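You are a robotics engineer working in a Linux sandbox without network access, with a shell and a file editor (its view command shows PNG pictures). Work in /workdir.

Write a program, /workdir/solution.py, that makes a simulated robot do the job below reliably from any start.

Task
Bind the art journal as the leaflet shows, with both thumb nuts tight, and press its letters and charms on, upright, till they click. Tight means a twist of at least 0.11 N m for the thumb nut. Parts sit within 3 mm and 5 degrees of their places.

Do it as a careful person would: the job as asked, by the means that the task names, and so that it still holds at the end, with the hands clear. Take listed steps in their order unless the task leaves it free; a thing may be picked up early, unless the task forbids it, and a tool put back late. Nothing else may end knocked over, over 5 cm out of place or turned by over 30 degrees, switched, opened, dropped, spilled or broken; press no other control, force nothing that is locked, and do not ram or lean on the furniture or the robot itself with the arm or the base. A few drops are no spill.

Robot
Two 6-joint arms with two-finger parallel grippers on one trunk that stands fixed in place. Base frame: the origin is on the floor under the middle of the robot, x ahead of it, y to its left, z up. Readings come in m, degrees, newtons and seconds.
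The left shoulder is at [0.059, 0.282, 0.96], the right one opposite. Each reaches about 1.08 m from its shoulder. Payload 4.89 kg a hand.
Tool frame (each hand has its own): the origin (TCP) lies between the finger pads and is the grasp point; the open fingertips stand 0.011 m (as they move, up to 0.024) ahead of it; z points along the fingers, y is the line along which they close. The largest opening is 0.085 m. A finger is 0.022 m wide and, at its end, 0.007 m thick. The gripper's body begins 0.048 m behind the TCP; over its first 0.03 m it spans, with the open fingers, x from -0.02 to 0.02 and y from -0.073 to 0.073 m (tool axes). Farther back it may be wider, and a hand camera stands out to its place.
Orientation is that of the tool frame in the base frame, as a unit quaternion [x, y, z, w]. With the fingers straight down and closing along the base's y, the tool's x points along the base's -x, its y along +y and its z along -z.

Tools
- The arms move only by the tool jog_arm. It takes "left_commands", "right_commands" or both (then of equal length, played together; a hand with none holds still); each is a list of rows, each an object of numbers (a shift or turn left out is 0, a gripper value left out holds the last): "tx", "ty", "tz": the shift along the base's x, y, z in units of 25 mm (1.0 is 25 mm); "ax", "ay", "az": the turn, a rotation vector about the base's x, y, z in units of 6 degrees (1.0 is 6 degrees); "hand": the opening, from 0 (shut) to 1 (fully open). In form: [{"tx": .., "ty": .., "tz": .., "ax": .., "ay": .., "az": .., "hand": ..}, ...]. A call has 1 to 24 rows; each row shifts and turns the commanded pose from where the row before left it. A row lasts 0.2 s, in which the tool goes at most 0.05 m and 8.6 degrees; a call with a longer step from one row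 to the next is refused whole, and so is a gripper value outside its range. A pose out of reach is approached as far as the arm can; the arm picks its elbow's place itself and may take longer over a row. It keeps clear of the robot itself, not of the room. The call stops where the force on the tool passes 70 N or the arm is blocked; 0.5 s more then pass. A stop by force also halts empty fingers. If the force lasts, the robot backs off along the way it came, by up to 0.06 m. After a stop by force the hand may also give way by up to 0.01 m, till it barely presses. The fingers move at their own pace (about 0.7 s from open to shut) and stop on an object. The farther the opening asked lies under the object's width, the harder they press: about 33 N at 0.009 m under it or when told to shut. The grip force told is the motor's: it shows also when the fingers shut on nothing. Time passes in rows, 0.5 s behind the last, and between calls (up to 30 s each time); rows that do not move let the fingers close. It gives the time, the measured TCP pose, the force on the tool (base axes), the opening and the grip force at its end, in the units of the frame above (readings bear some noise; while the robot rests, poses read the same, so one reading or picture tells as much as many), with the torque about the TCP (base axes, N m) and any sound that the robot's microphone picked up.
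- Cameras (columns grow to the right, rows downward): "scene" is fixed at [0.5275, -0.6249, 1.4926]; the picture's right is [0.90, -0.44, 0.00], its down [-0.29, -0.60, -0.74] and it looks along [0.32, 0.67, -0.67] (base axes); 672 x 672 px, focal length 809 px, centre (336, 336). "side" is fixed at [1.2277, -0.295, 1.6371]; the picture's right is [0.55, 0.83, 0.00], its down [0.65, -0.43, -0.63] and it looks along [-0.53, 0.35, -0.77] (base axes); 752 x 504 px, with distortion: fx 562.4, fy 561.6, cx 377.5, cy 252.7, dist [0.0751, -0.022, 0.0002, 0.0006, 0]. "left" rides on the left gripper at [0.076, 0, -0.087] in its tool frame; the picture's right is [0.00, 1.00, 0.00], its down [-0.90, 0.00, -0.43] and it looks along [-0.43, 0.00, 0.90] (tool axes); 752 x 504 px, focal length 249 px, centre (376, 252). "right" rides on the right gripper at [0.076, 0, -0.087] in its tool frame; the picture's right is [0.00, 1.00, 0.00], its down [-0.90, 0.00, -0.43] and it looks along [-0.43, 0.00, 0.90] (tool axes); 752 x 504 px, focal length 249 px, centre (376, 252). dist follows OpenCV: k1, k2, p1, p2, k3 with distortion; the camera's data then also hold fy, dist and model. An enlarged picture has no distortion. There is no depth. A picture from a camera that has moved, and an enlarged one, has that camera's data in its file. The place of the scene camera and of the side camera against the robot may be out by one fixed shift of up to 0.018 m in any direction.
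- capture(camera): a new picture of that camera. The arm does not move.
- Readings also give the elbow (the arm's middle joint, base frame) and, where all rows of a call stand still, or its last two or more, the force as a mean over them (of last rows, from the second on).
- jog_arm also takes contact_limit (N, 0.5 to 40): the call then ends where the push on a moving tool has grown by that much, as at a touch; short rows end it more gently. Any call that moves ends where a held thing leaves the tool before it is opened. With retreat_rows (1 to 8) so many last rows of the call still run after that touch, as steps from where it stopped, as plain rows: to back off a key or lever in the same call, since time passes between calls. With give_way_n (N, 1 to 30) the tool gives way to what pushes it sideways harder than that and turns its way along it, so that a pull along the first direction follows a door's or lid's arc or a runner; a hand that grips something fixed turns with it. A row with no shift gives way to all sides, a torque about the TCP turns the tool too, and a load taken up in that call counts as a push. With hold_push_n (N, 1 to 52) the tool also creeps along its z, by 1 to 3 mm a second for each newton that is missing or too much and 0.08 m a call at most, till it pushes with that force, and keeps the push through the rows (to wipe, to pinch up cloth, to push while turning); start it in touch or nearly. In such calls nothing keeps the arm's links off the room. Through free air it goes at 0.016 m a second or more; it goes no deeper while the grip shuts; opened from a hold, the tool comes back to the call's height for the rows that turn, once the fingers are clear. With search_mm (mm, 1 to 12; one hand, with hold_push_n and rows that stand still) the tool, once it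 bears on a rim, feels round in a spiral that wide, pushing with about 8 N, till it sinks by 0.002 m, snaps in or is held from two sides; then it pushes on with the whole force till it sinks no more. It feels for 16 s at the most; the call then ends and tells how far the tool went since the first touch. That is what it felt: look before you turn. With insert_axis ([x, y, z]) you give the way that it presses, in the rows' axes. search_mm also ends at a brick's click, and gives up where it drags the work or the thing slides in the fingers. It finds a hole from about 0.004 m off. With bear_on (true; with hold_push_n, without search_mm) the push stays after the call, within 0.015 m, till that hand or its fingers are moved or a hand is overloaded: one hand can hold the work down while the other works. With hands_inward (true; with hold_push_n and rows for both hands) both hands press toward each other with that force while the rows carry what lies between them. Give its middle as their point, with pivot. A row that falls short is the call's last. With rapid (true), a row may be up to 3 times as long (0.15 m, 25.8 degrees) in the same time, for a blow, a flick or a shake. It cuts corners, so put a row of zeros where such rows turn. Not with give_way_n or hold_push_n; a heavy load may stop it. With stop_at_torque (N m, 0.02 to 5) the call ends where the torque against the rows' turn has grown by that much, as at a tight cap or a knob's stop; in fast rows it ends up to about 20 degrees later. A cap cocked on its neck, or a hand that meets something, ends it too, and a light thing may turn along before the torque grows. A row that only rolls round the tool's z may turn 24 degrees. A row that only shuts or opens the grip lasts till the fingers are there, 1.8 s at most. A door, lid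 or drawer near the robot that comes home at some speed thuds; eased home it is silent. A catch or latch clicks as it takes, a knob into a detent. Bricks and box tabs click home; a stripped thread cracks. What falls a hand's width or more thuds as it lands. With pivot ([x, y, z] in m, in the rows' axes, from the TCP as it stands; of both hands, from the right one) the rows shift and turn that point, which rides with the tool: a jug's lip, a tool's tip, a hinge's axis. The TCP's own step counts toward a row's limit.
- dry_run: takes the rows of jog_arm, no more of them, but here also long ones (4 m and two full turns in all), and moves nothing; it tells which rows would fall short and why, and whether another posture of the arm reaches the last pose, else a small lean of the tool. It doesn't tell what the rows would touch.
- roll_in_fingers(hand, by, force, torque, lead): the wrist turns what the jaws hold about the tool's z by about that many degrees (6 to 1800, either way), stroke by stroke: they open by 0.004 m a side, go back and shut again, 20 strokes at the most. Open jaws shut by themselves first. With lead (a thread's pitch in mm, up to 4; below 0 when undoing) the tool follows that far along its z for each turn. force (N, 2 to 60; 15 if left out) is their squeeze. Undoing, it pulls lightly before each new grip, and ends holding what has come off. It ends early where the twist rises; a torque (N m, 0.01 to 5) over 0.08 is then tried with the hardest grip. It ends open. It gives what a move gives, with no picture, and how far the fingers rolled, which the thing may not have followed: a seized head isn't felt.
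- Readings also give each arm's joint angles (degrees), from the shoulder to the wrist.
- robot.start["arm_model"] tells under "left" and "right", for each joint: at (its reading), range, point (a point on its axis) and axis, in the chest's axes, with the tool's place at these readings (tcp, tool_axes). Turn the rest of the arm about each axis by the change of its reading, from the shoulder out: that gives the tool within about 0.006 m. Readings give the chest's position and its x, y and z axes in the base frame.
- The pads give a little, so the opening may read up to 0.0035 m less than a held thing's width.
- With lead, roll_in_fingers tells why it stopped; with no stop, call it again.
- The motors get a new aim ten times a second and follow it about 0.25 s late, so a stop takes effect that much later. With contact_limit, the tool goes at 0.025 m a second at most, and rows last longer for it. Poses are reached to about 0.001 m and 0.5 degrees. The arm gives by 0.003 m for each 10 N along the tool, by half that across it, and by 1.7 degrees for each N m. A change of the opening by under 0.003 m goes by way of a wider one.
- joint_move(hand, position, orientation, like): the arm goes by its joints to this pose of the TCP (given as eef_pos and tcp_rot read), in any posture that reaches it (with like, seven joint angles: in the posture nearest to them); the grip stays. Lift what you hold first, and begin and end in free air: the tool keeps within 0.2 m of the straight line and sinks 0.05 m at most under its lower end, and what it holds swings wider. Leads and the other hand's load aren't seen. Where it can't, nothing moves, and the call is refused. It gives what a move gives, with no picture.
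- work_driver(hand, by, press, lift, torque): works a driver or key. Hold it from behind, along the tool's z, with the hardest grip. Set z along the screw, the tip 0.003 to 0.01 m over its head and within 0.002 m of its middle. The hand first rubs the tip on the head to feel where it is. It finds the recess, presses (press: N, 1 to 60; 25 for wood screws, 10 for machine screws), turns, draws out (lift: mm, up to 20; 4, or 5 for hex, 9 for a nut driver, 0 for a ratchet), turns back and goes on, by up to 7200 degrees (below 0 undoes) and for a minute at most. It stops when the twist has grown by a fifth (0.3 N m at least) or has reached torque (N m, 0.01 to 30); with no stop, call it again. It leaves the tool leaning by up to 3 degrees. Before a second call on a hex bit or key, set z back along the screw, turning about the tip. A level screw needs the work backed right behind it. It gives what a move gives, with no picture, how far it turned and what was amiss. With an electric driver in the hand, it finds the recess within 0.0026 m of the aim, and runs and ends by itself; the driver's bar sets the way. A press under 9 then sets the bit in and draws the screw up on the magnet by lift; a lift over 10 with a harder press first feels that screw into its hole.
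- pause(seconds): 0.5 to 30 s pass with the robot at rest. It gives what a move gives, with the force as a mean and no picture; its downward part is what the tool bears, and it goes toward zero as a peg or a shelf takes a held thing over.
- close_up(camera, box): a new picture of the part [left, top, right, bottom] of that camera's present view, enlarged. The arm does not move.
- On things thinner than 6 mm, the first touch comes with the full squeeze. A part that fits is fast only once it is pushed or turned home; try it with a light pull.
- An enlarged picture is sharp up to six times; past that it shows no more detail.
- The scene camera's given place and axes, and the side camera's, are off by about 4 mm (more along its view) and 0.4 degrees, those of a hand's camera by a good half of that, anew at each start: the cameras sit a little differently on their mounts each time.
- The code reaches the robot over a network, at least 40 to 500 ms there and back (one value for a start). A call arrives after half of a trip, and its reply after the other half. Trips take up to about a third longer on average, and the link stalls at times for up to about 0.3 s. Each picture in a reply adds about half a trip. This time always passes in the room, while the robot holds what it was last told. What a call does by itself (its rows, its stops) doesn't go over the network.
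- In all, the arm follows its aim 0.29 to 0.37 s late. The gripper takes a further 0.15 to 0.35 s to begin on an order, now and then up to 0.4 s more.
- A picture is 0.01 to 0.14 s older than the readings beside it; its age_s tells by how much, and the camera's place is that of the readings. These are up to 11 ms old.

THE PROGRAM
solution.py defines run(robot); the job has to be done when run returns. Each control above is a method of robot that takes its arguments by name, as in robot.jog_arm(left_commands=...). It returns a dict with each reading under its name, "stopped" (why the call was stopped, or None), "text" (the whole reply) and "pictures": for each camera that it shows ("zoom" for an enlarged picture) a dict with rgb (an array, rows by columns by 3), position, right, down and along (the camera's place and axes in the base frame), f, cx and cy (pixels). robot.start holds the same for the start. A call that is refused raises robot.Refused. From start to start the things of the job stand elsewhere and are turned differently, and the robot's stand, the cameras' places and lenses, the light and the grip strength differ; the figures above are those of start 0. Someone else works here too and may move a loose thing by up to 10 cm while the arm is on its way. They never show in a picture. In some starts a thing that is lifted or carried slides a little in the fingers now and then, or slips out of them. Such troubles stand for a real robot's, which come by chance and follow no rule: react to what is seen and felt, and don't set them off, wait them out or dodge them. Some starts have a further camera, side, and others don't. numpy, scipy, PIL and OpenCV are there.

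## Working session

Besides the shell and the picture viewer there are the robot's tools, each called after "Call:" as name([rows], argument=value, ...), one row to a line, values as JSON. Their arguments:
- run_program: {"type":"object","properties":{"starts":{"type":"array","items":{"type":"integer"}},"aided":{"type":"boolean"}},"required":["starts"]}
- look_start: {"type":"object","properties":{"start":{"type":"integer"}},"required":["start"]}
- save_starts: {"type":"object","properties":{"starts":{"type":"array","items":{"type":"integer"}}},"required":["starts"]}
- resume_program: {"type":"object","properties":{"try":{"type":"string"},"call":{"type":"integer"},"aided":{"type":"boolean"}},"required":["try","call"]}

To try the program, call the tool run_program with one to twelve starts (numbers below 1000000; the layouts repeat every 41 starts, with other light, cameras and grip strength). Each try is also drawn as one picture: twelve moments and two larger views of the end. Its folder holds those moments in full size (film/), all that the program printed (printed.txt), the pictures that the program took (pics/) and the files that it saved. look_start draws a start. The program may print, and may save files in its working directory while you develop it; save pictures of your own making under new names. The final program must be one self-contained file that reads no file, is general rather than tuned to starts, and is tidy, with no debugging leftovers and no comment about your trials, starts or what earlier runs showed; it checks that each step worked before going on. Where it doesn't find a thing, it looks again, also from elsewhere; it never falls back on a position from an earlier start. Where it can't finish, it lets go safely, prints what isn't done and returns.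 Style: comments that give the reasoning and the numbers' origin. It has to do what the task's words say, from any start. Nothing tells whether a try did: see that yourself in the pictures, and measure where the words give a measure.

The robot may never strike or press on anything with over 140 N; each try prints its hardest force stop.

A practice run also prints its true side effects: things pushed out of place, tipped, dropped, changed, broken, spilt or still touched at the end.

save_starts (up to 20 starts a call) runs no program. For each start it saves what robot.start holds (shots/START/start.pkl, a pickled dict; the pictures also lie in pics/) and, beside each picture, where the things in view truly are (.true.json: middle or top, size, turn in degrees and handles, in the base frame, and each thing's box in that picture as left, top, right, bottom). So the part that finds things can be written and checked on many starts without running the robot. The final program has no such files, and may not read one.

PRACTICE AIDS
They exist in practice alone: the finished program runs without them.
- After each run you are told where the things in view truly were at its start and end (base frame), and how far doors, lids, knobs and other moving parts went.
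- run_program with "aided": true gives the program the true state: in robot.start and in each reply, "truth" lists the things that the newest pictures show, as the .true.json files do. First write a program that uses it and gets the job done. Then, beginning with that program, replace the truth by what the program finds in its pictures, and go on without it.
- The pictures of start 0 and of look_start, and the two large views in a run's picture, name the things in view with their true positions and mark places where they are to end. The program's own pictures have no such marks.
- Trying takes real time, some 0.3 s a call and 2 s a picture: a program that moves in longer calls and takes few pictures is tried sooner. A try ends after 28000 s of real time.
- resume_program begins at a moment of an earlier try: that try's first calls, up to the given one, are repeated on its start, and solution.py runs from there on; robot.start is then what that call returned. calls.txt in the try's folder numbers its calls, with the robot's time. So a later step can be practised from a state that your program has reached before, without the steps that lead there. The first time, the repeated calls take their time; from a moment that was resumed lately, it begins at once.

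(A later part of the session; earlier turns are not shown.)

```bash
cd /workdir; cat src/48_finder.py
```

```text
# ======================================================================
# Finding parts in pictures
# ======================================================================

SHADES = 48     # steps to which each colour channel is rounded


def shade_index(rgb):
    """One number for each colour; the steps are finer in the dark."""
    steps = np.minimum(np.sqrt(rgb / 300) * SHADES, SHADES - 1).astype(np.int32)
    return (steps[..., 0] * SHADES + steps[..., 1]) * SHADES + steps[..., 2]


@functools.lru_cache(maxsize=None)
def likeness(colour, brightest=1.1):
    """For each shade index: how well (0 to 1) it could be this colour, lit
    more or less strongly."""
    def hue_and_level(rgb):
        red, green, blue = np.log(rgb + 12).T
        return np.array([red - green, blue - green, green]).T

    levels = ((np.arange(SHADES) + 0.5) / SHADES) ** 2 * 300
    shades = np.stack(np.meshgrid(levels, levels, levels, indexing="ij"), -1).reshape(-1, 3)
    # Upright faces get some four tenths of the light that level ones do.
    lit = np.clip(shades.sum(1, keepdims=True) / sum(colour), 0.4, brightest)
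    off = hue_and_level(shades) - hue_and_level(lit * colour)
    vivid = np.linalg.norm(hue_and_level(np.array(colour))[:2])
    return np.exp(-0.5 * (((off[:, :2] / (0.06 + 0.17 * vivid)) ** 2).sum(1) + (off[:, 2] / 0.25) ** 2))


@functools.lru_cache(maxsize=None)
def ink_scores(kind):
    """For each of the kind's colours and each shade: how much it speaks for
    the part, rather than for the bare mat or table. The last shade is mute."""
    ground = np.maximum(likeness(MAT), likeness(TABLE))
    scores = {colour: np.r_[likeness(colour) - 0.4 * ground - 0.2, 0] for colour, _ in kind.palette}
    # Amid the print, any of its colours is half right: a pose that is a
    # little out must still beat one that shows the part's bare back.
    inks = [np.r_[likeness(colour) * 0.8 - 0.2, 0] for colour, amid in kind.palette if amid]
    return np.array([(scores[colour] + np.max(inks, axis=0)) / 2 if amid else scores[colour]
                     for colour, amid in kind.palette], np.float32)


class Scan:
    """A view made ready for judging many poses at once: its colours, its
    edges, and how far off the things that are known stand at each pixel."""
    COARSE = 4      # pixels to a cell of the depth map

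    def __init__(self, view, solids):
        self.view = view
        cells = np.stack(np.meshgrid(*(np.arange(n // self.COARSE) for n in view.rgb.shape[1::-1])), -1)
        pixels = (cells + 0.5) * self.COARSE - 0.5
        self.ways = np.dstack([(pixels - view.centre) / view.f, np.ones(pixels.shape[:2])]) @ view.pose.R.T
        depths = np.array([solid.met_at(view.pose.p, self.ways) for solid in solids] + [hands_met_at(view, self.ways)])
        nearest = np.array([solid.name for solid in solids] + ["hand"])[depths.argmin(0)]
        # What lies in a known thing's own surface is that thing, not a part.
        self.depth = depths.min(0) - np.where(np.isin(nearest, ("mat", "table", "hand")), 0, 4.5 * MM)
        nearest[np.isinf(self.depth)] = ""
        # Each picture has its own exposure and tint.
        ground, colour = ("mat", MAT) if (nearest == "mat").mean() > 0.2 * (nearest == "table").mean() else ("table", TABLE)
        samples = sample(view.smooth, pixels[nearest == ground])
        gain = np.float32(colour / np.maximum(np.median(samples, axis=0), 1) if len(samples) > 50 else 1)
        self.all_shades = shade_index(view.smooth * gain)
        # The floor is wooden too, so its colours say nothing.
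        self.shades = np.where(np.kron(nearest == "", np.ones((self.COARSE,) * 2, bool)), SHADES ** 3, self.all_shades)
        self.grounds = [cv2.erode(np.uint8(nearest == name), None) for name in ("mat", "table")]
        self.unhidden, self.blots = ~np.isin(nearest, ("hand", "")), {}
        self.open = ~np.isin(nearest, [kind.name for kind in SHEETS])
        self.scale = view.f / np.median(self.depth[self.unhidden])      # pixels to a metre
        # Thin edges, with their direction as a doubled angle, blurred by 1 mm.
        blur = max(1.0, MM * self.scale)
        image = cv2.GaussianBlur(np.log(view.rgb * gain + 30), (0, 0), max(0.7, 0.25 * blur))
        dx, dy = (cv2.Sobel(image, cv2.CV_32F, *order) * max(0.7, 0.25 * blur) for order in ((1, 0), (0, 1)))
        doubled = np.dstack([(dy * dy - dx * dx).sum(2), -2 * (dx * dy).sum(2)])
        strength = np.sqrt(np.linalg.norm(doubled, axis=2))
        thin = cv2.Canny(np.int16(dx * 300), np.int16(dy * 300), 25, 50, L2gradient=True) > 0
        self.edges = cv2.GaussianBlur(unit(doubled).astype(np.float32) * (thin * np.minimum(strength / 0.4, 1))[..., None],
                                      (0, 0), blur) * np.float32(2.5 * blur)

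    def cover(self, part):
        """Blanks out a part that has been found, so that it isn't found twice."""
        self.depth[np.isfinite(part.boxes()[0].met_at(self.view.pose.p, self.ways))] = 0

    def odd(self):
        """The cells in which mat or table should show, but something lighter
        than the ground round about, or of another hue, does. Shadows are only
        darker."""
        cells = np.log(cv2.resize(self.view.rgb, self.depth.shape[::-1], interpolation=cv2.INTER_AREA) + 12.0)
        found = np.zeros(self.depth.shape, np.float32)
        for ground in self.grounds:
            ground = bare = ground * cv2.erode(np.uint8(self.depth > 0), None)
            for _ in range(3):
                weight = bare[..., None] + 1e-6
                off = cells - cv2.blur(cells * weight, (35, 35)) / cv2.blur(weight, (35, 35))[..., None]
                odd = (np.linalg.norm(off - off.mean(2, keepdims=True), axis=2) > 0.08) | (off.mean(2) > 0.13)
                bare = ground * ~odd * (off.mean(2) > -0.1)
            found += ground * odd
        return found

    def blot(self, colour):
        """The cells that a sheet of the colour may fill: the large patches
        of that colour, with the paper that they frame."""
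        if colour not in self.blots:
            # A sheet that faces the lamp is far brighter than the shaded mat.
            mask = np.uint8(cv2.blur(likeness(colour, 1.5 if sum(colour) > sum(MAT) else 1.1)[self.all_shades], (3, 3)) > 0.35)
            patches = cv2.findContours(mask, cv2.RETR_EXTERNAL, cv2.CHAIN_APPROX_SIMPLE)[0]
            filled = np.zeros(mask.shape, np.float32)
            for hull in map(cv2.convexHull, patches):
                if cv2.arcLength(hull, True) > 0.15 * self.scale:
                    cv2.fillConvexPoly(filled, hull, 1)
            self.blots[colour] = cv2.resize(filled, self.depth.shape[::-1], interpolation=cv2.INTER_AREA) * (
                self.unhidden & (self.open | (cv2.resize(mask, self.depth.shape[::-1]) > 0)))
        return self.blots[colour]

    def locate(self, local):
        """Pixels of points (..., 3, n) in camera axes, and whether they show."""
        depth = np.maximum(local[..., 2, :], MM)
        u, v = (local[..., k, :] / depth * self.view.f + np.float32(self.view.centre[k] + 0.5) for k in (0, 1))
        rows, columns = self.shades.shape
        shows = (u >= 0) & (u < columns) & (v >= 0) & (v < rows)
        u, v = np.clip(u, 0, columns - 1).astype(np.int32), np.clip(v, 0, rows - 1).astype(np.int32)
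        return v, u, shows & (depth < self.depth[v // self.COARSE, u // self.COARSE] + 2.5 * MM)

    def judge(self, kind, places, axes, stride=1):
        """For each pose: how well the colours fit, how well the edges do,
        both summed over the share of the part that shows, and that share."""
        camera = self.view.pose
        turned = (camera.R.T @ axes).astype(np.float32)
        shifted = camera.local(places).astype(np.float32)[:, :, None]
        sight = unit(np.einsum("nji,nj->ni", axes, camera.p - places)).astype(np.float32)

        def in_camera(vectors):
            return (turned.reshape(-1, 3) @ vectors.T.astype(np.float32)).reshape(len(places), 3, -1)

        v, u, shows = self.locate(in_camera(kind.probes[::stride]) + shifted)
        weight = np.maximum(sight @ (kind.normals * kind.areas[:, None])[::stride].T.astype(np.float32), 0)
        share = (weight * shows).sum(1) / weight.sum(1)
        colours = (weight * shows * ink_scores(kind)[kind.inks[::stride], self.shades[v, u]]).sum(1) * stride / kind.area

        table = kind.edges.table[::max(1, stride * len(kind.edges.table) // 130) | 1].astype(np.float32)
        local, way = in_camera(table[:, :3]) + shifted, in_camera(table[:, 3:6])
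        v, u, shows = self.locate(local)
        a, b = sight @ table[:, 6:9].T, sight @ table[:, 9:12].T
        facing = ((a > 0) != (b > 0)) | ((np.minimum(a, b) > 0.2) & (table[:, 12] > 0))
        x, y = (way[:, k] - local[:, k] / np.maximum(local[:, 2], MM) * way[:, 2] for k in (0, 1))
        found = self.edges[v, u]
        agree = (found[..., 0] * (x * x - y * y) + found[..., 1] * 2 * x * y) / (x * x + y * y + 1e-3)
        # A pose that explains more lines, such as a print's, counts for more.
        edges = ((np.clip(agree, 0, 1) - 0.2) * (facing & shows)).sum(1) / (kind.edge_share * len(table))
        return np.array([colours, edges, share])


def merit(kind, scans, places, axes, stride=1):
    """How well each pose explains the scans, from 0 to about 1."""
    sums = np.hstack([sum(scan.judge(kind, places[k:k + 2000], axes[k:k + 2000], stride) for scan in scans)
                      for k in range(0, len(places), 2000)])
    # What shows but little cannot be sure.
    return (0.6 * sums[0] + 0.6 * sums[1]) / np.maximum(sums[2] + 0.15, 1.2)


def overlap(kind, scans, places, axes, cells=(20, 15)):
    """How well a sheet at each pose would fill the blots of its colour: the
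    area that they have in common, over the area of both together. It is far
    more forgiving than merit, but blind to which way round the sheet is."""
    points = (np.array([(x, y, 0) for x, y in np.ndindex(cells)]) + 0.5) / (*cells, 1) * kind.size - kind.size / 2
    common, together = 0, 1e-6
    for scan in scans:
        blot, camera = scan.blot(kind.body), scan.view.pose
        local = camera.R.T @ axes @ points.T + camera.local(places)[:, :, None]
        # Taken a little nearer, it is not hidden by what it lies on.
        v, u, shows = scan.locate(0.98 * local)
        cell = v // Scan.COARSE, u // Scan.COARSE
        slant = np.abs(np.einsum("ni,ni->n", axes[:, :, 2], camera.p - places))
        area = (shows & scan.unhidden[cell]) * slant[:, None] / np.maximum(local[:, 2], 0.05) ** 3 * kind.size[:2].prod() / len(points)
        inside = (area * blot[cell]).sum(1)
        common += inside
        together += area.sum(1) + blot.sum() * (Scan.COARSE / scan.view.f) ** 2 - inside
    return common / together


def climb(kind, scans, poses, first_step, last_step, freedom=np.ones(6), frame=Pose(), score=merit):
    """Improves the poses by ever smaller random steps (mm), and drops the
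    worst on the way. Gives the rest, the best first. Freedom scales the steps
    along and about the axes of a frame that rides on the part."""
    random, tries = np.random.default_rng(0), 32
    places, axes = np.array([pose.p for pose in poses]), np.array([pose.R for pose in poses])
    scores = score(kind, scans, places, axes)
    # A turn about each axis is sized by how far it moves the part's edges.
    levers = np.sqrt((kind.size ** 2).sum() - kind.size ** 2 @ frame.R ** 2) / 3
    for size in np.geomspace(first_step, last_step, 10) * MM:
        kept = np.argsort(-scores)[:min(24, max(4, round(0.85 * len(scores))))]
        places, axes, scores = places[kept], axes[kept], scores[kept]
        steps = random.normal(size=(len(places) * tries, 6)) * size * freedom / np.r_[1, 1, 1, levers]
        steps *= random.random(steps.shape) < 0.6
        turns = Rotation.from_rotvec(steps[:, 3:] @ frame.R.T).as_matrix()
        shifts = steps[:, :3] @ frame.R.T + frame.p - turns @ frame.p
        old_axes = np.repeat(axes, tries, 0)
        new_places, new_axes = np.repeat(places, tries, 0) + (old_axes @ shifts[..., None])[..., 0], old_axes @ turns
        new = score(kind, scans, new_places, new_axes)
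        best = new.reshape(-1, tries).argmax(1) + tries * np.arange(len(places))
        better = new[best] > scores
        places[better], axes[better], scores[better] = new_places[best[better]], new_axes[best[better]], new[best[better]]
    return [Pose(places[k], axes[k]) for k in np.argsort(-scores)[:4]]


class Part:
    """A part and its pose. Support and merit say how well the pictures bore
    that pose out, rank how it compares with other poses in those pictures."""

    def __init__(self, kind, pose, support=1.0, merit=1.0, rank=0.0):
        self.kind, self.pose = kind, pose
        self.support, self.merit, self.rank = support, merit, rank

    @property
    def sure(self):
        return self.support > 0.45 and self.merit > 0.2 and self.support + self.merit > 0.9

    @property
    def plain_to_see(self):
        return self.sure and self.support > 0.6

    def at(self, pose):
        return Part(self.kind, pose, self.support, self.merit)

    def surroundings(self, margin=0.02):
        """Points that a picture of it should take in."""
        signs = np.array(list(itertools.product((-1, 1), repeat=3)))
        return self.pose(signs * (self.kind.size / 2 + margin * np.array([1, 1, 0.3])))

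    def spheres(self):
        """Its body as spheres (x, y, z, radius), for keeping it clear of things."""
        points = self.pose(np.vstack([self.kind.probes, self.kind.edges.table[::2, :3]]))
        return np.c_[points, np.zeros(len(points))]

    def boxes(self):
        return [Box(self.pose, self.kind.size, self.kind.name, self.kind.oval)] + [
            Box(self.pose @ box.pose, 2 * box.half, box.name) for box in self.kind.relief]

    def has_room(self, solids):
        """Whether it can be here without being in something else. A slot's
        box takes in the room for its sheet."""
        core = self.pose(self.kind.core)
        return all(solid.distance(core).min() > -0.6 * MM for solid in solids
                   if solid.name != "slot" or self.kind not in SHEETS)


def measure(kind, pose, scans, solids, leeway=None, frame=Pose()):
    """The part with its pose refined on the edges."""
    fit = fit_edges(kind.edges, pose, [scan.view for scan in scans], (2, 1.3, 0.9, 0.7), leeway, solids, frame)
    value = merit(kind, scans, fit.pose.p[None], fit.pose.R[None])[0]
    lines = fit.count / (len(scans) * kind.edge_share * len(kind.edges.table))
    return Part(kind, fit.pose, fit.support, value, value + (fit.support - 0.35) * lines)


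def settle(kind, scans, poses, solids):
    """The best part that can be made of some rough poses."""
    def best_of(poses, *parts):
        return max([measure(kind, pose, scans, solids) for pose in poses] + list(parts),
                   key=lambda part: part.rank + part.has_room(solids))

    poses = climb(kind, scans, poses, 4, 1)[:2]
    # The outline alone fits in several ways; the print or the holes decide.
    part = best_of(climb(kind, scans, [alike for pose in poses for alike in kind.lookalikes(pose)], 2, 0.4))
    if part.merit > 0.15 and not (part.plain_to_see and part.has_room(solids)):
        # Most likely it rests squarely on one of its faces.
        heading = math.degrees(math.atan2(part.pose.R[1, 0], part.pose.R[0, 0]))
        resting = [climb(kind, scans, [Pose(part.pose.p, turn(EZ, heading + yaw) @ face) for yaw in range(0, 360, 30)],
                         4, 0.5, np.array([1, 1, 1, 0, 0, 1]), Pose(R=face.T))[0] for face in kind.faces()]
        part = best_of(resting, part)
    # A strip has the bar's outline, but is lighter.
    if kind is BAR and merit(STRIP, scans, part.pose.p[None], part.pose.R[None])[0] > part.merit + 0.12:
        return Part(kind, part.pose, 0, 0)
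    if kind.plain and part.pose.tilt > 90:
        part.pose = part.pose @ Pose(R=turn(EX, 180))
    return levelled(part, scans, solids)


def levelled(part, scans, solids):
    """A slight tilt is hard to tell, and most parts lie level on something.
    Gives the part so laid, unless the pictures speak against it."""
    kind = part.kind
    if part.pose.tilt < 12:
        pose = Pose(part.pose.p, turn(EZ, part.pose.yaw))
        above = pose(kind.skin * (0.9, 0.9, 0)) + 4 * MM * EZ
        sink = min(solid.met_at(above, -EZ).min() for solid in solids) - 4.2 * MM - kind.size[2] / 2
        for drop, free in ((sink, 0.01), (0, 5)):
            if -5 * MM < drop < 3.2 * MM:
                level = measure(kind, pose.shifted(-drop * EZ), scans, solids, (5, 5, free, 0.01, 0.01, 10))
                if level.support > part.support - 0.07:
                    return level
    return part


def showing(scans, points, share=0.3):
    """The scans in which that share of the points shows: the four sharpest."""
    points = np.reshape(points, (-1, 3))
    shares = [scan.locate(scan.view.pose.local(points).T)[2].mean() for scan in scans]
    return [scan for shown, scan in sorted(zip(shares, scans), key=lambda pair: np.linalg.norm(
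        pair[1].view.pose.p - points.mean(0)) / (0.5 + pair[0])) if shown > share][:4]


def likely_places(kind, scans, spots):
    """The spots round which the pictures hold the kind's colours in about the
    right shares, the likeliest first."""
    facing = np.maximum(kind.normals @ USUAL_SIGHT, 0) * kind.areas
    colours = sorted({colour for colour, _ in kind.palette})
    shares = np.bincount([colours.index(kind.palette[ink][0]) for ink in kind.inks], facing) / kind.area
    # Only colours that stand out from the ground say anything.
    marks = [np.r_[np.maximum(likeness(colour) - likeness(MAT), 0), 0].astype(np.float32) for colour in colours]
    telling = np.sqrt(shares) * [mark.max() ** 4 for mark in marks]
    total, seen = np.zeros(len(spots)), np.zeros(len(spots))
    for scan in scans:
        local = scan.view.pose.local(spots)
        v, u, shows = scan.locate(local.T)
        if shows.any():
            size = (max(1, round(0.4 * kind.size[:2].min() * scan.view.f / np.median(local[shows, 2]))),) * 2
            # The jig and the rails have the colour of some parts.
            trust = 0.4 + 0.6 * np.kron(sum(scan.grounds), np.ones((Scan.COARSE // 2,) * 2, np.float32))
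            found = np.array([cv2.blur(mark[scan.shades[::2, ::2]] * trust, size)[v[shows] // 2, u[shows] // 2] for mark in marks])
            total[shows] += telling @ np.minimum(found / (0.7 * shares[:, None] + 1e-6), 1) / telling.sum()
            seen += shows
    likely = total / (seen + 0.5)
    order = np.argsort(-likely)
    return spots[order[likely[order] > 0.25]]


def odd_places(kind, scans, spots):
    """The spots at which two or more pictures show something on the bare
    ground, whatever its colour."""
    total, seen = np.zeros(len(spots)), np.zeros(len(spots))
    for scan in scans:
        local = scan.view.pose.local(spots)
        v, u, shows = scan.locate(local.T)
        if shows.any():
            size = (max(1, round(12 * MM * scan.view.f / np.median(local[shows, 2]) / Scan.COARSE)),) * 2
            total[shows] += cv2.blur(scan.odd(), size)[v[shows] // Scan.COARSE, u[shows] // Scan.COARSE]
            seen += shows
    likely = total / (seen + 1)
    order = np.argsort(-likely)
    return spots[order[likely[order] > 0.2]]


def best_starts(kind, scans, spots):
    """Rough poses near the best that the spots give: one for each orientation."""
    turnings = kind.turnings()
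    places, axes = np.repeat(spots, len(turnings), 0), np.tile(turnings, (len(spots), 1, 1))
    order = np.argsort(-merit(kind, scans, places, axes, stride=3))
    order = order[np.linalg.norm(places[order] - places[order[0]], axis=1) < max(12 * MM, kind.size[1] / 2)]
    return [Pose(places[k], axes[k]) for k in order[np.sort(np.unique(order % len(turnings), return_index=True)[1])][:20]]


def search(kind, scans, ranking, spots, bench):
    """Adds to the bench the missing parts of the kind that show at the spots,
    tried in the ranking's order. Dim finds count only if no plain ones come."""
    def accept(part):
        if bench.missing(kind) and part.has_room(bench.solids()) and stack.distance(part.pose.p) > 0:
            bench.loose.append(part)
            for scan in scans:
                scan.cover(part)
            return True
        return False

    # The stack's striped sides look like a strip on edge, but none can rest there.
    stack = bench.box((-85, 85), (-64, 64), (30, bench.stack_top - 3), "")
    misses = []
    while bench.missing(kind) and len(misses) < 10:
        for other in bench.loose:
            spots = spots[other.boxes()[0].distance(spots) > 2 * MM]
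        spots = ranking(kind, scans, spots)
        if not len(spots):
            break
        # The likeliest spot is somewhere on the part; its middle is near.
        near = spots[np.linalg.norm(spots - spots[0], axis=1) < 0.55 * kind.size.max()]
        near = near[::max(1, len(near) // 120)] if kind.long else near[:40]
        starts = best_starts(kind, showing(scans, spots[0]), near)
        part = settle(kind, showing(scans, starts[0](kind.probes)) or scans[:4], starts, bench.solids())
        if not (part.plain_to_see and accept(part)):
            misses.append(part)
            spots = spots[np.min([np.linalg.norm(spots - bad, axis=1) for bad in (spots[0], part.pose.p)], axis=0) > 0.02]
    for part in sorted(misses, key=lambda part: -part.support - part.merit):
        if part.sure:
            accept(part)
```

```bash
cd /workdir; cat src/65_handling.py
```

```text
# ======================================================================
# Picking up, setting down and sliding
# ======================================================================

def confirm(arm, bench, part):
    """The part as it shows to the hand that is about to take it. The hand has
    to go by feel if it sees too little, as of a sheet's edge, and also where
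    it has doubted before and other views have since borne the pose out."""
    if part.kind in SHEETS:
        return part
    solids = bench.solids(part)
    scans = showing([Scan(arm.look(part.surroundings()), solids)], part.pose(part.kind.probes))
    if not scans:
        return part
    # One picture tells little of height and tilt, so those are kept.
    seen = measure(part.kind, part.pose, scans, solids, (3, 3, 0.01, 0.01, 0.01, 4), Pose(R=part.pose.R.T))
    if seen.support > 0.35 and seen.merit > 0.12 and np.linalg.norm(seen.pose.p - part.pose.p) < 4 * MM:
        return seen
    if any(np.linalg.norm(part.pose.p - point) < 2 * MM for point in bench.doubted):
        return part
    bench.doubted.append(part.pose.p)
    raise Mishap(f"the {part.kind.name} is not where it was seen", part.pose.p)


def pick_up(bench, grasp):
    arm, part, tool = grasp.arm, grasp.part, grasp.tool
    park(arm.other, bench)
    # The grasp counts as failed till it has worked.
    bench.failed_grasps.append(tool)
    travel(arm, bench, tool.shifted(-APPROACH * tool.R[:, 2]), grasp.opening, rest=2)
    seen = confirm(arm, bench, part)
    tool, part.pose = seen.pose @ part.pose.inverse() @ tool, seen.pose
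    # Whatever comes of it, the part will not stay as it lay.
    bench.loose.remove(part)
    arm.move(tool.shifted(-0.025 * tool.R[:, 2]), tool, step=0.01, limit=5)
    if (tool.p - arm.pose.p) @ tool.R[:, 2] > 2 * MM:
        back_off(arm)
        raise Mishap(f"the fingers do not get round the {part.kind.name}", part.pose.p)
    # The jaws centre the part; along them it stays where it lay.
    load = grasp.load.at(grasp.load.pose.shifted(arm.pose.local(tool.p) * (1, 0, 1)))
    arm.grip(0)
    if arm.opening < grasp.width - 3.5 * MM and not grasp.direct:
        # It lay askew and has swung round between the pads.
        side = load.pose.R[:, np.argmin(np.abs(part.kind.size - arm.opening))]
        load.pose = Pose(load.pose.p, least_turn(side, EY * np.sign(side[1])) @ load.pose.R)
    # The pads give by up to 3.5 mm, and a nut's knurls stand 2.5 mm proud.
    gripped = arm.opening > 1.5 * MM and (abs(arm.opening - grasp.width) < 3.5 * MM or not grasp.direct)
    arm.load = load if gripped else None
    # A sheet that stands has to rise above the others in the rack.
    lifts = (0.03, 0.14) if part.kind in SHEETS and abs(part.pose.R[2, 2]) < 0.7 else (0.025,)
    if not gripped or not arm.move(arm.pose.shifted(lifts[0] * EZ), step=0.01, limit=12):
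        arm.release(grasp.opening)
        back_off(arm)
        raise Mishap(f"the {part.kind.name} did not come up with the jaws", part.pose.p)
    bench.failed_grasps.pop()
    if lifts[1:]:
        arm.move(arm.pose.shifted((lifts[1] - lifts[0]) * EZ), step=0.025)


def back_off(arm, distance=APPROACH):
    """Draws the hand back along its fingers, short of the arm's full stretch."""
    goals = [arm.pose.shifted(-back * arm.pose.R[:, 2]) for back in np.linspace(distance, distance / 2, 4)]
    arm.move(next((goal for goal in goals if arm.slack(goal) > 2 * MM), goals[-1]), step=0.015)


def rise(arm, bench):
    """Goes straight up till the fingers and their load are over the posts."""
    spheres = arm.spheres()
    spheres = spheres[spheres[:, 2] > 0]
    lift = bench.at(0, 0, POST_TIP + 12)[2] - arm.pose(spheres[:, :3])[:, 2].min()
    if lift > 0:
        arm.move(arm.pose.shifted(lift * EZ), step=0.02, limit=15 if arm.load else None)


def fingertips_on(solids, point, axes):
    """The pose in which the shut hand, coming down on the point, meets the solids."""
    tools = [Pose(point + EZ * up - axes[:, 2] * fingertip(0), axes) for up in np.arange(0, 0.04, 0.25 * MM)]
    return tools[np.argmax(clearance(hand_spheres(0), tools, solids) > 0)]


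def free_places(arm, bench, kind, yaw):
    """Poses for the part to lie flat in, each with a cost that is lower for
    more room round it, on the mat, and in easy reach of both arms."""
    places = [(x, y, 0) for x in range(-70, 41, 10) for y in range(-130, 390, 10)]
    places += [(x, y, TABLE_TOP) for x in range(-70, 41, 10) for y in range(450, 491, 10)]
    places = np.array(places, float)
    outline = np.c_[kind.skin[::len(kind.skin) // 40, :2], np.full(len(kind.skin[::len(kind.skin) // 40]), 3 * MM)]
    points = bench.frame(places[:, None] * MM + outline @ turn(EZ, yaw).T)
    obstacles = [solid for solid in bench.solids() if solid.name not in ("table", "mat")]
    room = np.min([solid.distance(points).min(1) for solid in obstacles], axis=0) / MM
    spans = bench.place_of(points)
    fits = (room > 4) & (np.abs(spans[..., 0]).max(1) < MAT_SIZE[0] / 2 - 2) & (
        np.abs(spans[..., 1] - MAT_SIZE[1] / 2).min(1) > np.where(places[:, 2] < 0, 20, 5))
    costs = 2 * np.maximum(30 - room, 0) + 0.15 * np.abs(places[:, 0] + 30) + 15 * (places[:, 2] < 0)
    poses = [bench.level(x, y, z + kind.size[2] / MM / 2, yaw) for x, y, z in places[fits]]
    short = [[max(0, 0.02 - either.slack(Pose(pose.p, DOWN))) / MM for either in (arm, arm.crew.left)] for pose in poses]
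    return list(zip(costs[fits] + np.reshape(short, (-1, 2)) @ (0.5, 0.5), poses))


def set_down(arm, bench):
    """Lays the load in a free place, as nearly flat as the hand can lean."""
    load, solids = arm.load, bench.solids()
    opening = min(arm.opening + 10 * MM, FULL_OPENING)
    spheres, options = arm.spheres(arm.opening, opening), []
    for yaw in range(0, 360, 45):
        places = sorted(free_places(arm, bench, load.kind, yaw), key=lambda place: place[0])
        for flip, most_lean in itertools.product((0, 180) if load.kind.plain else (0,), (45, 35, 22, 10)):
            axes = bench.frame.R @ turn(EZ, yaw) @ turn(EX, flip) @ load.pose.R.T
            lean = angle_between(axes[:, 2], -EZ)
            tilt = max(0, lean - most_lean)
            axes = turn(np.cross(axes[:, 2] + 0.01 * axes[:, 0], -EZ), tilt) @ axes
            # Either the part or the fingers come down on the ground first.
            underside = -(load.spheres()[:, :3] @ axes[2]).min()
            lowest = (spheres[:, 3] - spheres[:, :3] @ axes[2]).max()
            cost = tilt + 0.3 * (lean - tilt) + 0.1 * abs(lean_and_yaw(axes)[1]) + 3 * (lowest - underside) / MM
            for more, place in places[:150:3]:
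                point = place.p - (axes @ load.pose.p) * (1, 1, 0) + EZ * (lowest - load.kind.size[2] / 2)
                options.append((cost + more + 30 * np.linalg.norm(point - arm.pose.p), Pose(point, axes), place))
    for _, tool, place in sorted(options, key=lambda option: option[0]):
        ways = [tool.shifted(EZ * up - tool.R[:, 2] * back) for up, back in ((0.004, 0), (0.02, 0), (0.004, 0.02), (0, APPROACH))]
        if min(map(arm.slack, ways)) > 6 * MM and clearance(spheres, ways, solids).min() > 3 * MM:
            break
    else:
        raise Trouble(f"there is no room to set the {load.kind.name} down")
    travel(arm, bench, tool.shifted(0.02 * EZ))
    arm.move(tool.shifted(-3 * MM * EZ), step=0.005, limit=3)
    arm.release(opening)
    back_off(arm)
    return place.p


def steps_along(shift, start=np.zeros(3)):
    count = math.ceil(np.linalg.norm(shift) / (4 * MM))
    return [Pose(start + shift * k / count) for k in range(count + 1)]


def helpful_shifts(crew, bench, part, barred):
    """Straight shifts over the ground that make the part easier to get at, each
    with the detour (m) that it stands for. The barred directions, a list that
    may grow, are left out."""
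    solids, body = bench.solids(part), part.spheres()
    touching = min(0, clearance(body, [Pose()], solids)[0]) - 0.7 * MM
    # It must not near the table's edge by more than is safe.
    brink = min(bench.place_of(part.pose.p)[0] - 1, TABLE_FRONT + 12)

    def slides(shift, start=np.zeros(3)):
        return (bench.place_of(part.pose.p + start + shift)[0] > brink
                and clearance(body, steps_along(shift, start), solids).min() > touching)

    def easy(shift, without):
        return best_grasp(crew, bench, part.at(part.pose.shifted(shift)), without=without, roomy=True)

    def open_shifts():
        return (shift for shift in shifts if all(angle_between(shift, way) > 1 for way in barred))

    headings = [bench.frame.yaw]
    if not part.kind.round and abs(wrapped(part.pose.heading - bench.frame.yaw, 45)) > 1.5:
        headings.append(part.pose.heading)
    ways = [turn(EZ, heading + degrees) @ EX for heading in headings for degrees in range(0, 360, 45)]
    shifts = [length * way for length in (0.02, 0.035, 0.06, 0.1, 0.15, 0.22, 0.3, 0.38) for way in ways if slides(length * way)]
    yield from ((shift, 0) for shift in open_shifts() if easy(shift, [part]))
    # Else to where a second shift can bring it nearer, as round the mat's end,
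    # or to where only loose things are in the jaws' way.
    nearer = -0.1 * bench.frame.R[:, 0]
    yield from ((shift, 0.15) for shift in open_shifts() if slides(nearer, shift) and easy(shift + nearer, [part]))
    small = [other for other in bench.loose if other.kind in SMALL_KINDS]
    if not easy(np.zeros(3), small):
        yield from ((shift, 0.15) for shift in open_shifts() if easy(shift, small))


def shoves(crew, bench, part, shift):
    """Ways for a shut hand to give the part the shift: the arm, the pose in
    which the fingertips come down, their stroke, and whether they push it from
    behind. Else they draw it by friction, and slip by up to half the way."""
    solids, way, sheet = bench.solids(part), unit(shift), part.kind in SHEETS
    skin = part.pose(part.kind.skin) - part.pose.p
    along, across = skin @ way, skin @ np.cross(EZ, way)
    course = math.degrees(math.atan2(way[1], way[0]))
    heading = wrapped(course, 90) if part.kind.round else part.pose.heading
    # A push on a corner would only turn it.
    askew = abs(wrapped(course - heading, 90))
    for behind, aside, lean, yaw, arm in itertools.product(
            (0.016, 0.019, 0) if askew < (20 if sheet else 6) else (0,),
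            np.array([0, 4, -4, 8, -8]) * MM * (3 if sheet else 1),
            (0, 10, 15, 20, 30, 40), (0, 180, 90, 270), (crew.left, crew.right)):
        # The fingertips need go only a little deeper than the edge that they push.
        met = np.abs(across - aside) < 7 * MM
        if not met.any():
            continue
        rear = along[met].min()
        depth = skin[met & (along < rear + 3 * MM), 2].mean() - (4 if sheet else 12) * MM if behind else -0.015
        point = part.pose.p + way * (rear - behind if behind else 0) + np.cross(EZ, way) * aside + depth * EZ
        axes = turn(np.cross(EZ, unit(arm.shoulder - point)), lean) @ hand_axes(heading + yaw)
        if arm.slack(Pose(point - axes[:, 2] * fingertip(0), axes)) < 0:
            continue
        tool, stroke = fingertips_on(bench.ground() if behind else part.boxes(), point, axes), shift
        path = [tool.shifted(step.p + 1.2 * MM * EZ) for step in steps_along(shift + 0.008 * way)]
        if (blocked(hand_spheres(0), path[0], solids) or min(map(arm.slack, path)) < 6 * MM
                or clearance(hand_spheres(0), path, solids).min() < MM):
            continue
        if behind:
            gaps = clearance(hand_spheres(0), path[:6], part.boxes())
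            if gaps[0] < 2 * MM or gaps.min() > -MM:
                continue
            stroke = shift + way * gaps[0]
        yield arm, tool, stroke, behind > 0


def slide(crew, bench, part):
    """Slides a part that the jaws cannot get round towards a place where they
    can. Gives that place, or None if there is no way."""
    choices, barred = [], []
    for shift, detour in helpful_shifts(crew, bench, part, barred):
        shove = next(shoves(crew, bench, part, shift), None)
        if shove is None:
            barred.append(unit(shift))
        else:
            choices.append((detour + np.linalg.norm(shift) * (1 if shove[-1] else 4), shift, *shove))
        if len(choices) == 5:
            break
    if not choices:
        return None
    _, shift, arm, tool, stroke, behind = min(choices, key=lambda choice: choice[0])
    park(arm.other, bench)
    travel(arm, bench, tool.shifted(0.035 * EZ), opening=0, rest=2)
    in_the_air = arm.move(tool.shifted(-4 * MM * EZ), step=0.005, limit=4)
    bench.loose.remove(part)
    if behind and (arm.pose.p - tool.p)[2] < 2.5 * MM:
        start = (tool if in_the_air else arm.pose).shifted(1.2 * MM * EZ)
        arm.move(start, start.shifted(stroke), step=0.005, limit=5)
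    elif not behind:
        arm.jog([{}] * 5, hold_push_n=6)
        # Slowly at first, so that the fingers follow as it slips off what it leans on.
        arm.jog(arm.rows_through([arm.pose.shifted(0.016 * unit(stroke))], 0.0015), hold_push_n=6)
        arm.jog(arm.rows_through([arm.pose.shifted(stroke - 0.008 * unit(stroke))], 0.01), hold_push_n=6)
    arm.move(arm.pose.shifted(-3 * MM * unit(stroke) * behind), arm.pose.shifted(0.04 * EZ))
    return part.pose.p + shift


def restage(crew, bench, grasp):
    """Moves a part to a free place, where it lies better."""
    pick_up(bench, grasp)
    look_round(crew, bench, set_down(grasp.arm, bench), 0.04 + grasp.part.kind.size.max() / 2.5)


def free_up(crew, bench, part):
    """Makes one move towards getting a grasp on a part that has none."""
    above = lying_on(bench, part)
    gaps = {other: clearance(part.spheres(), [Pose()], other.boxes())[0] for other in bench.loose
            if other is not part and other not in above and other.kind in SMALL_KINDS}
    near = sorted((other for other in gaps if gaps[other] < 0.025), key=gaps.get)[:3]
    in_the_way = above + [other for other in near if best_grasp(crew, bench, part, without=[other])]
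    # First lift away what is in the way, else slide that or the part itself,
    # else make room for sliding.
    for movers, sliding in ((in_the_way, False), (above + [part] + in_the_way, True), (near, False), (near, True)):
        for other in movers:
            if sliding:
                point = slide(crew, bench, other)
                if point is not None:
                    return look_round(crew, bench, point)
            elif other in above or not lying_on(bench, other):
                grasp = best_grasp(crew, bench, other)
                if grasp:
                    return restage(crew, bench, grasp)
    # Perhaps it does not lie as it seemed to.
    bench.loose.remove(part)
    raise Mishap(f"there is no way to take hold of the {part.kind.name}", part.pose.p)


def move_aside(crew, bench, part):
    """Makes one move towards getting a part to a free place."""
    grasp = None if lying_on(bench, part) else best_grasp(crew, bench, part)
    if grasp:
        restage(crew, bench, grasp)
    else:
        free_up(crew, bench, part)


def clear_the_way(crew, bench):
    """Moves off what has fallen onto the journal and, before the first page,
    what the finished stack would shut in."""
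    finished = Bench(bench.frame)
    finished.stack_top, finished.rack_unseen = POST_TIP - 4, False
    sheets = finished.loose = [part for part in bench.loose if part.kind in SHEETS]
    over = bench.box((-75, 75), (-54, 54), (bench.stack_top, 200), "")

    def in_the_way(part):
        if over.distance(part.pose(part.kind.core)).min() < 0:
            return True
        # Only the strips are needed before the rack is empty.
        return (not bench.fitted and clearance(part.spheres(), [Pose()], bench.jig())[0] < 0.025
                and not best_grasp(crew, finished, part, without=[] if part.kind is STRIP else sheets, roomy=True))

    for _ in range(8):
        part = next((part for part in bench.loose if part.kind in SMALL_KINDS and in_the_way(part)), None)
        if part is None:
            return
        move_aside(crew, bench, part)


def fetch(crew, bench, kind, seats):
    """Gets a part of the kind into a hand, held so that it can be put into
    one of the seats. Gives that hand's arm."""
    for _ in range(10):
        clear_the_way(crew, bench)
        look_for(crew, bench, kind)
        # The ones that lie flattest and were seen best are the likeliest to do.
        parts = sorted(bench.lying(kind), key=lambda part: part.pose.tilt - 30 * part.support)
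        grasps = []
        for part in parts:
            if not lying_on(bench, part) and not any(grasp.direct and grasp.cost < 35 for grasp in grasps):
                grasps += filter(None, [best_grasp(crew, bench, part, seats)])
        if not grasps:
            free_up(crew, bench, parts[0])
            continue
        grasp = min(grasps, key=lambda grasp: grasp.cost)
        if not grasp.direct:
            restage(crew, bench, grasp)
            continue
        pick_up(bench, grasp)
        return grasp.arm
    raise Trouble(f"the {kind.name} cannot be got into a hand the right way up")
```

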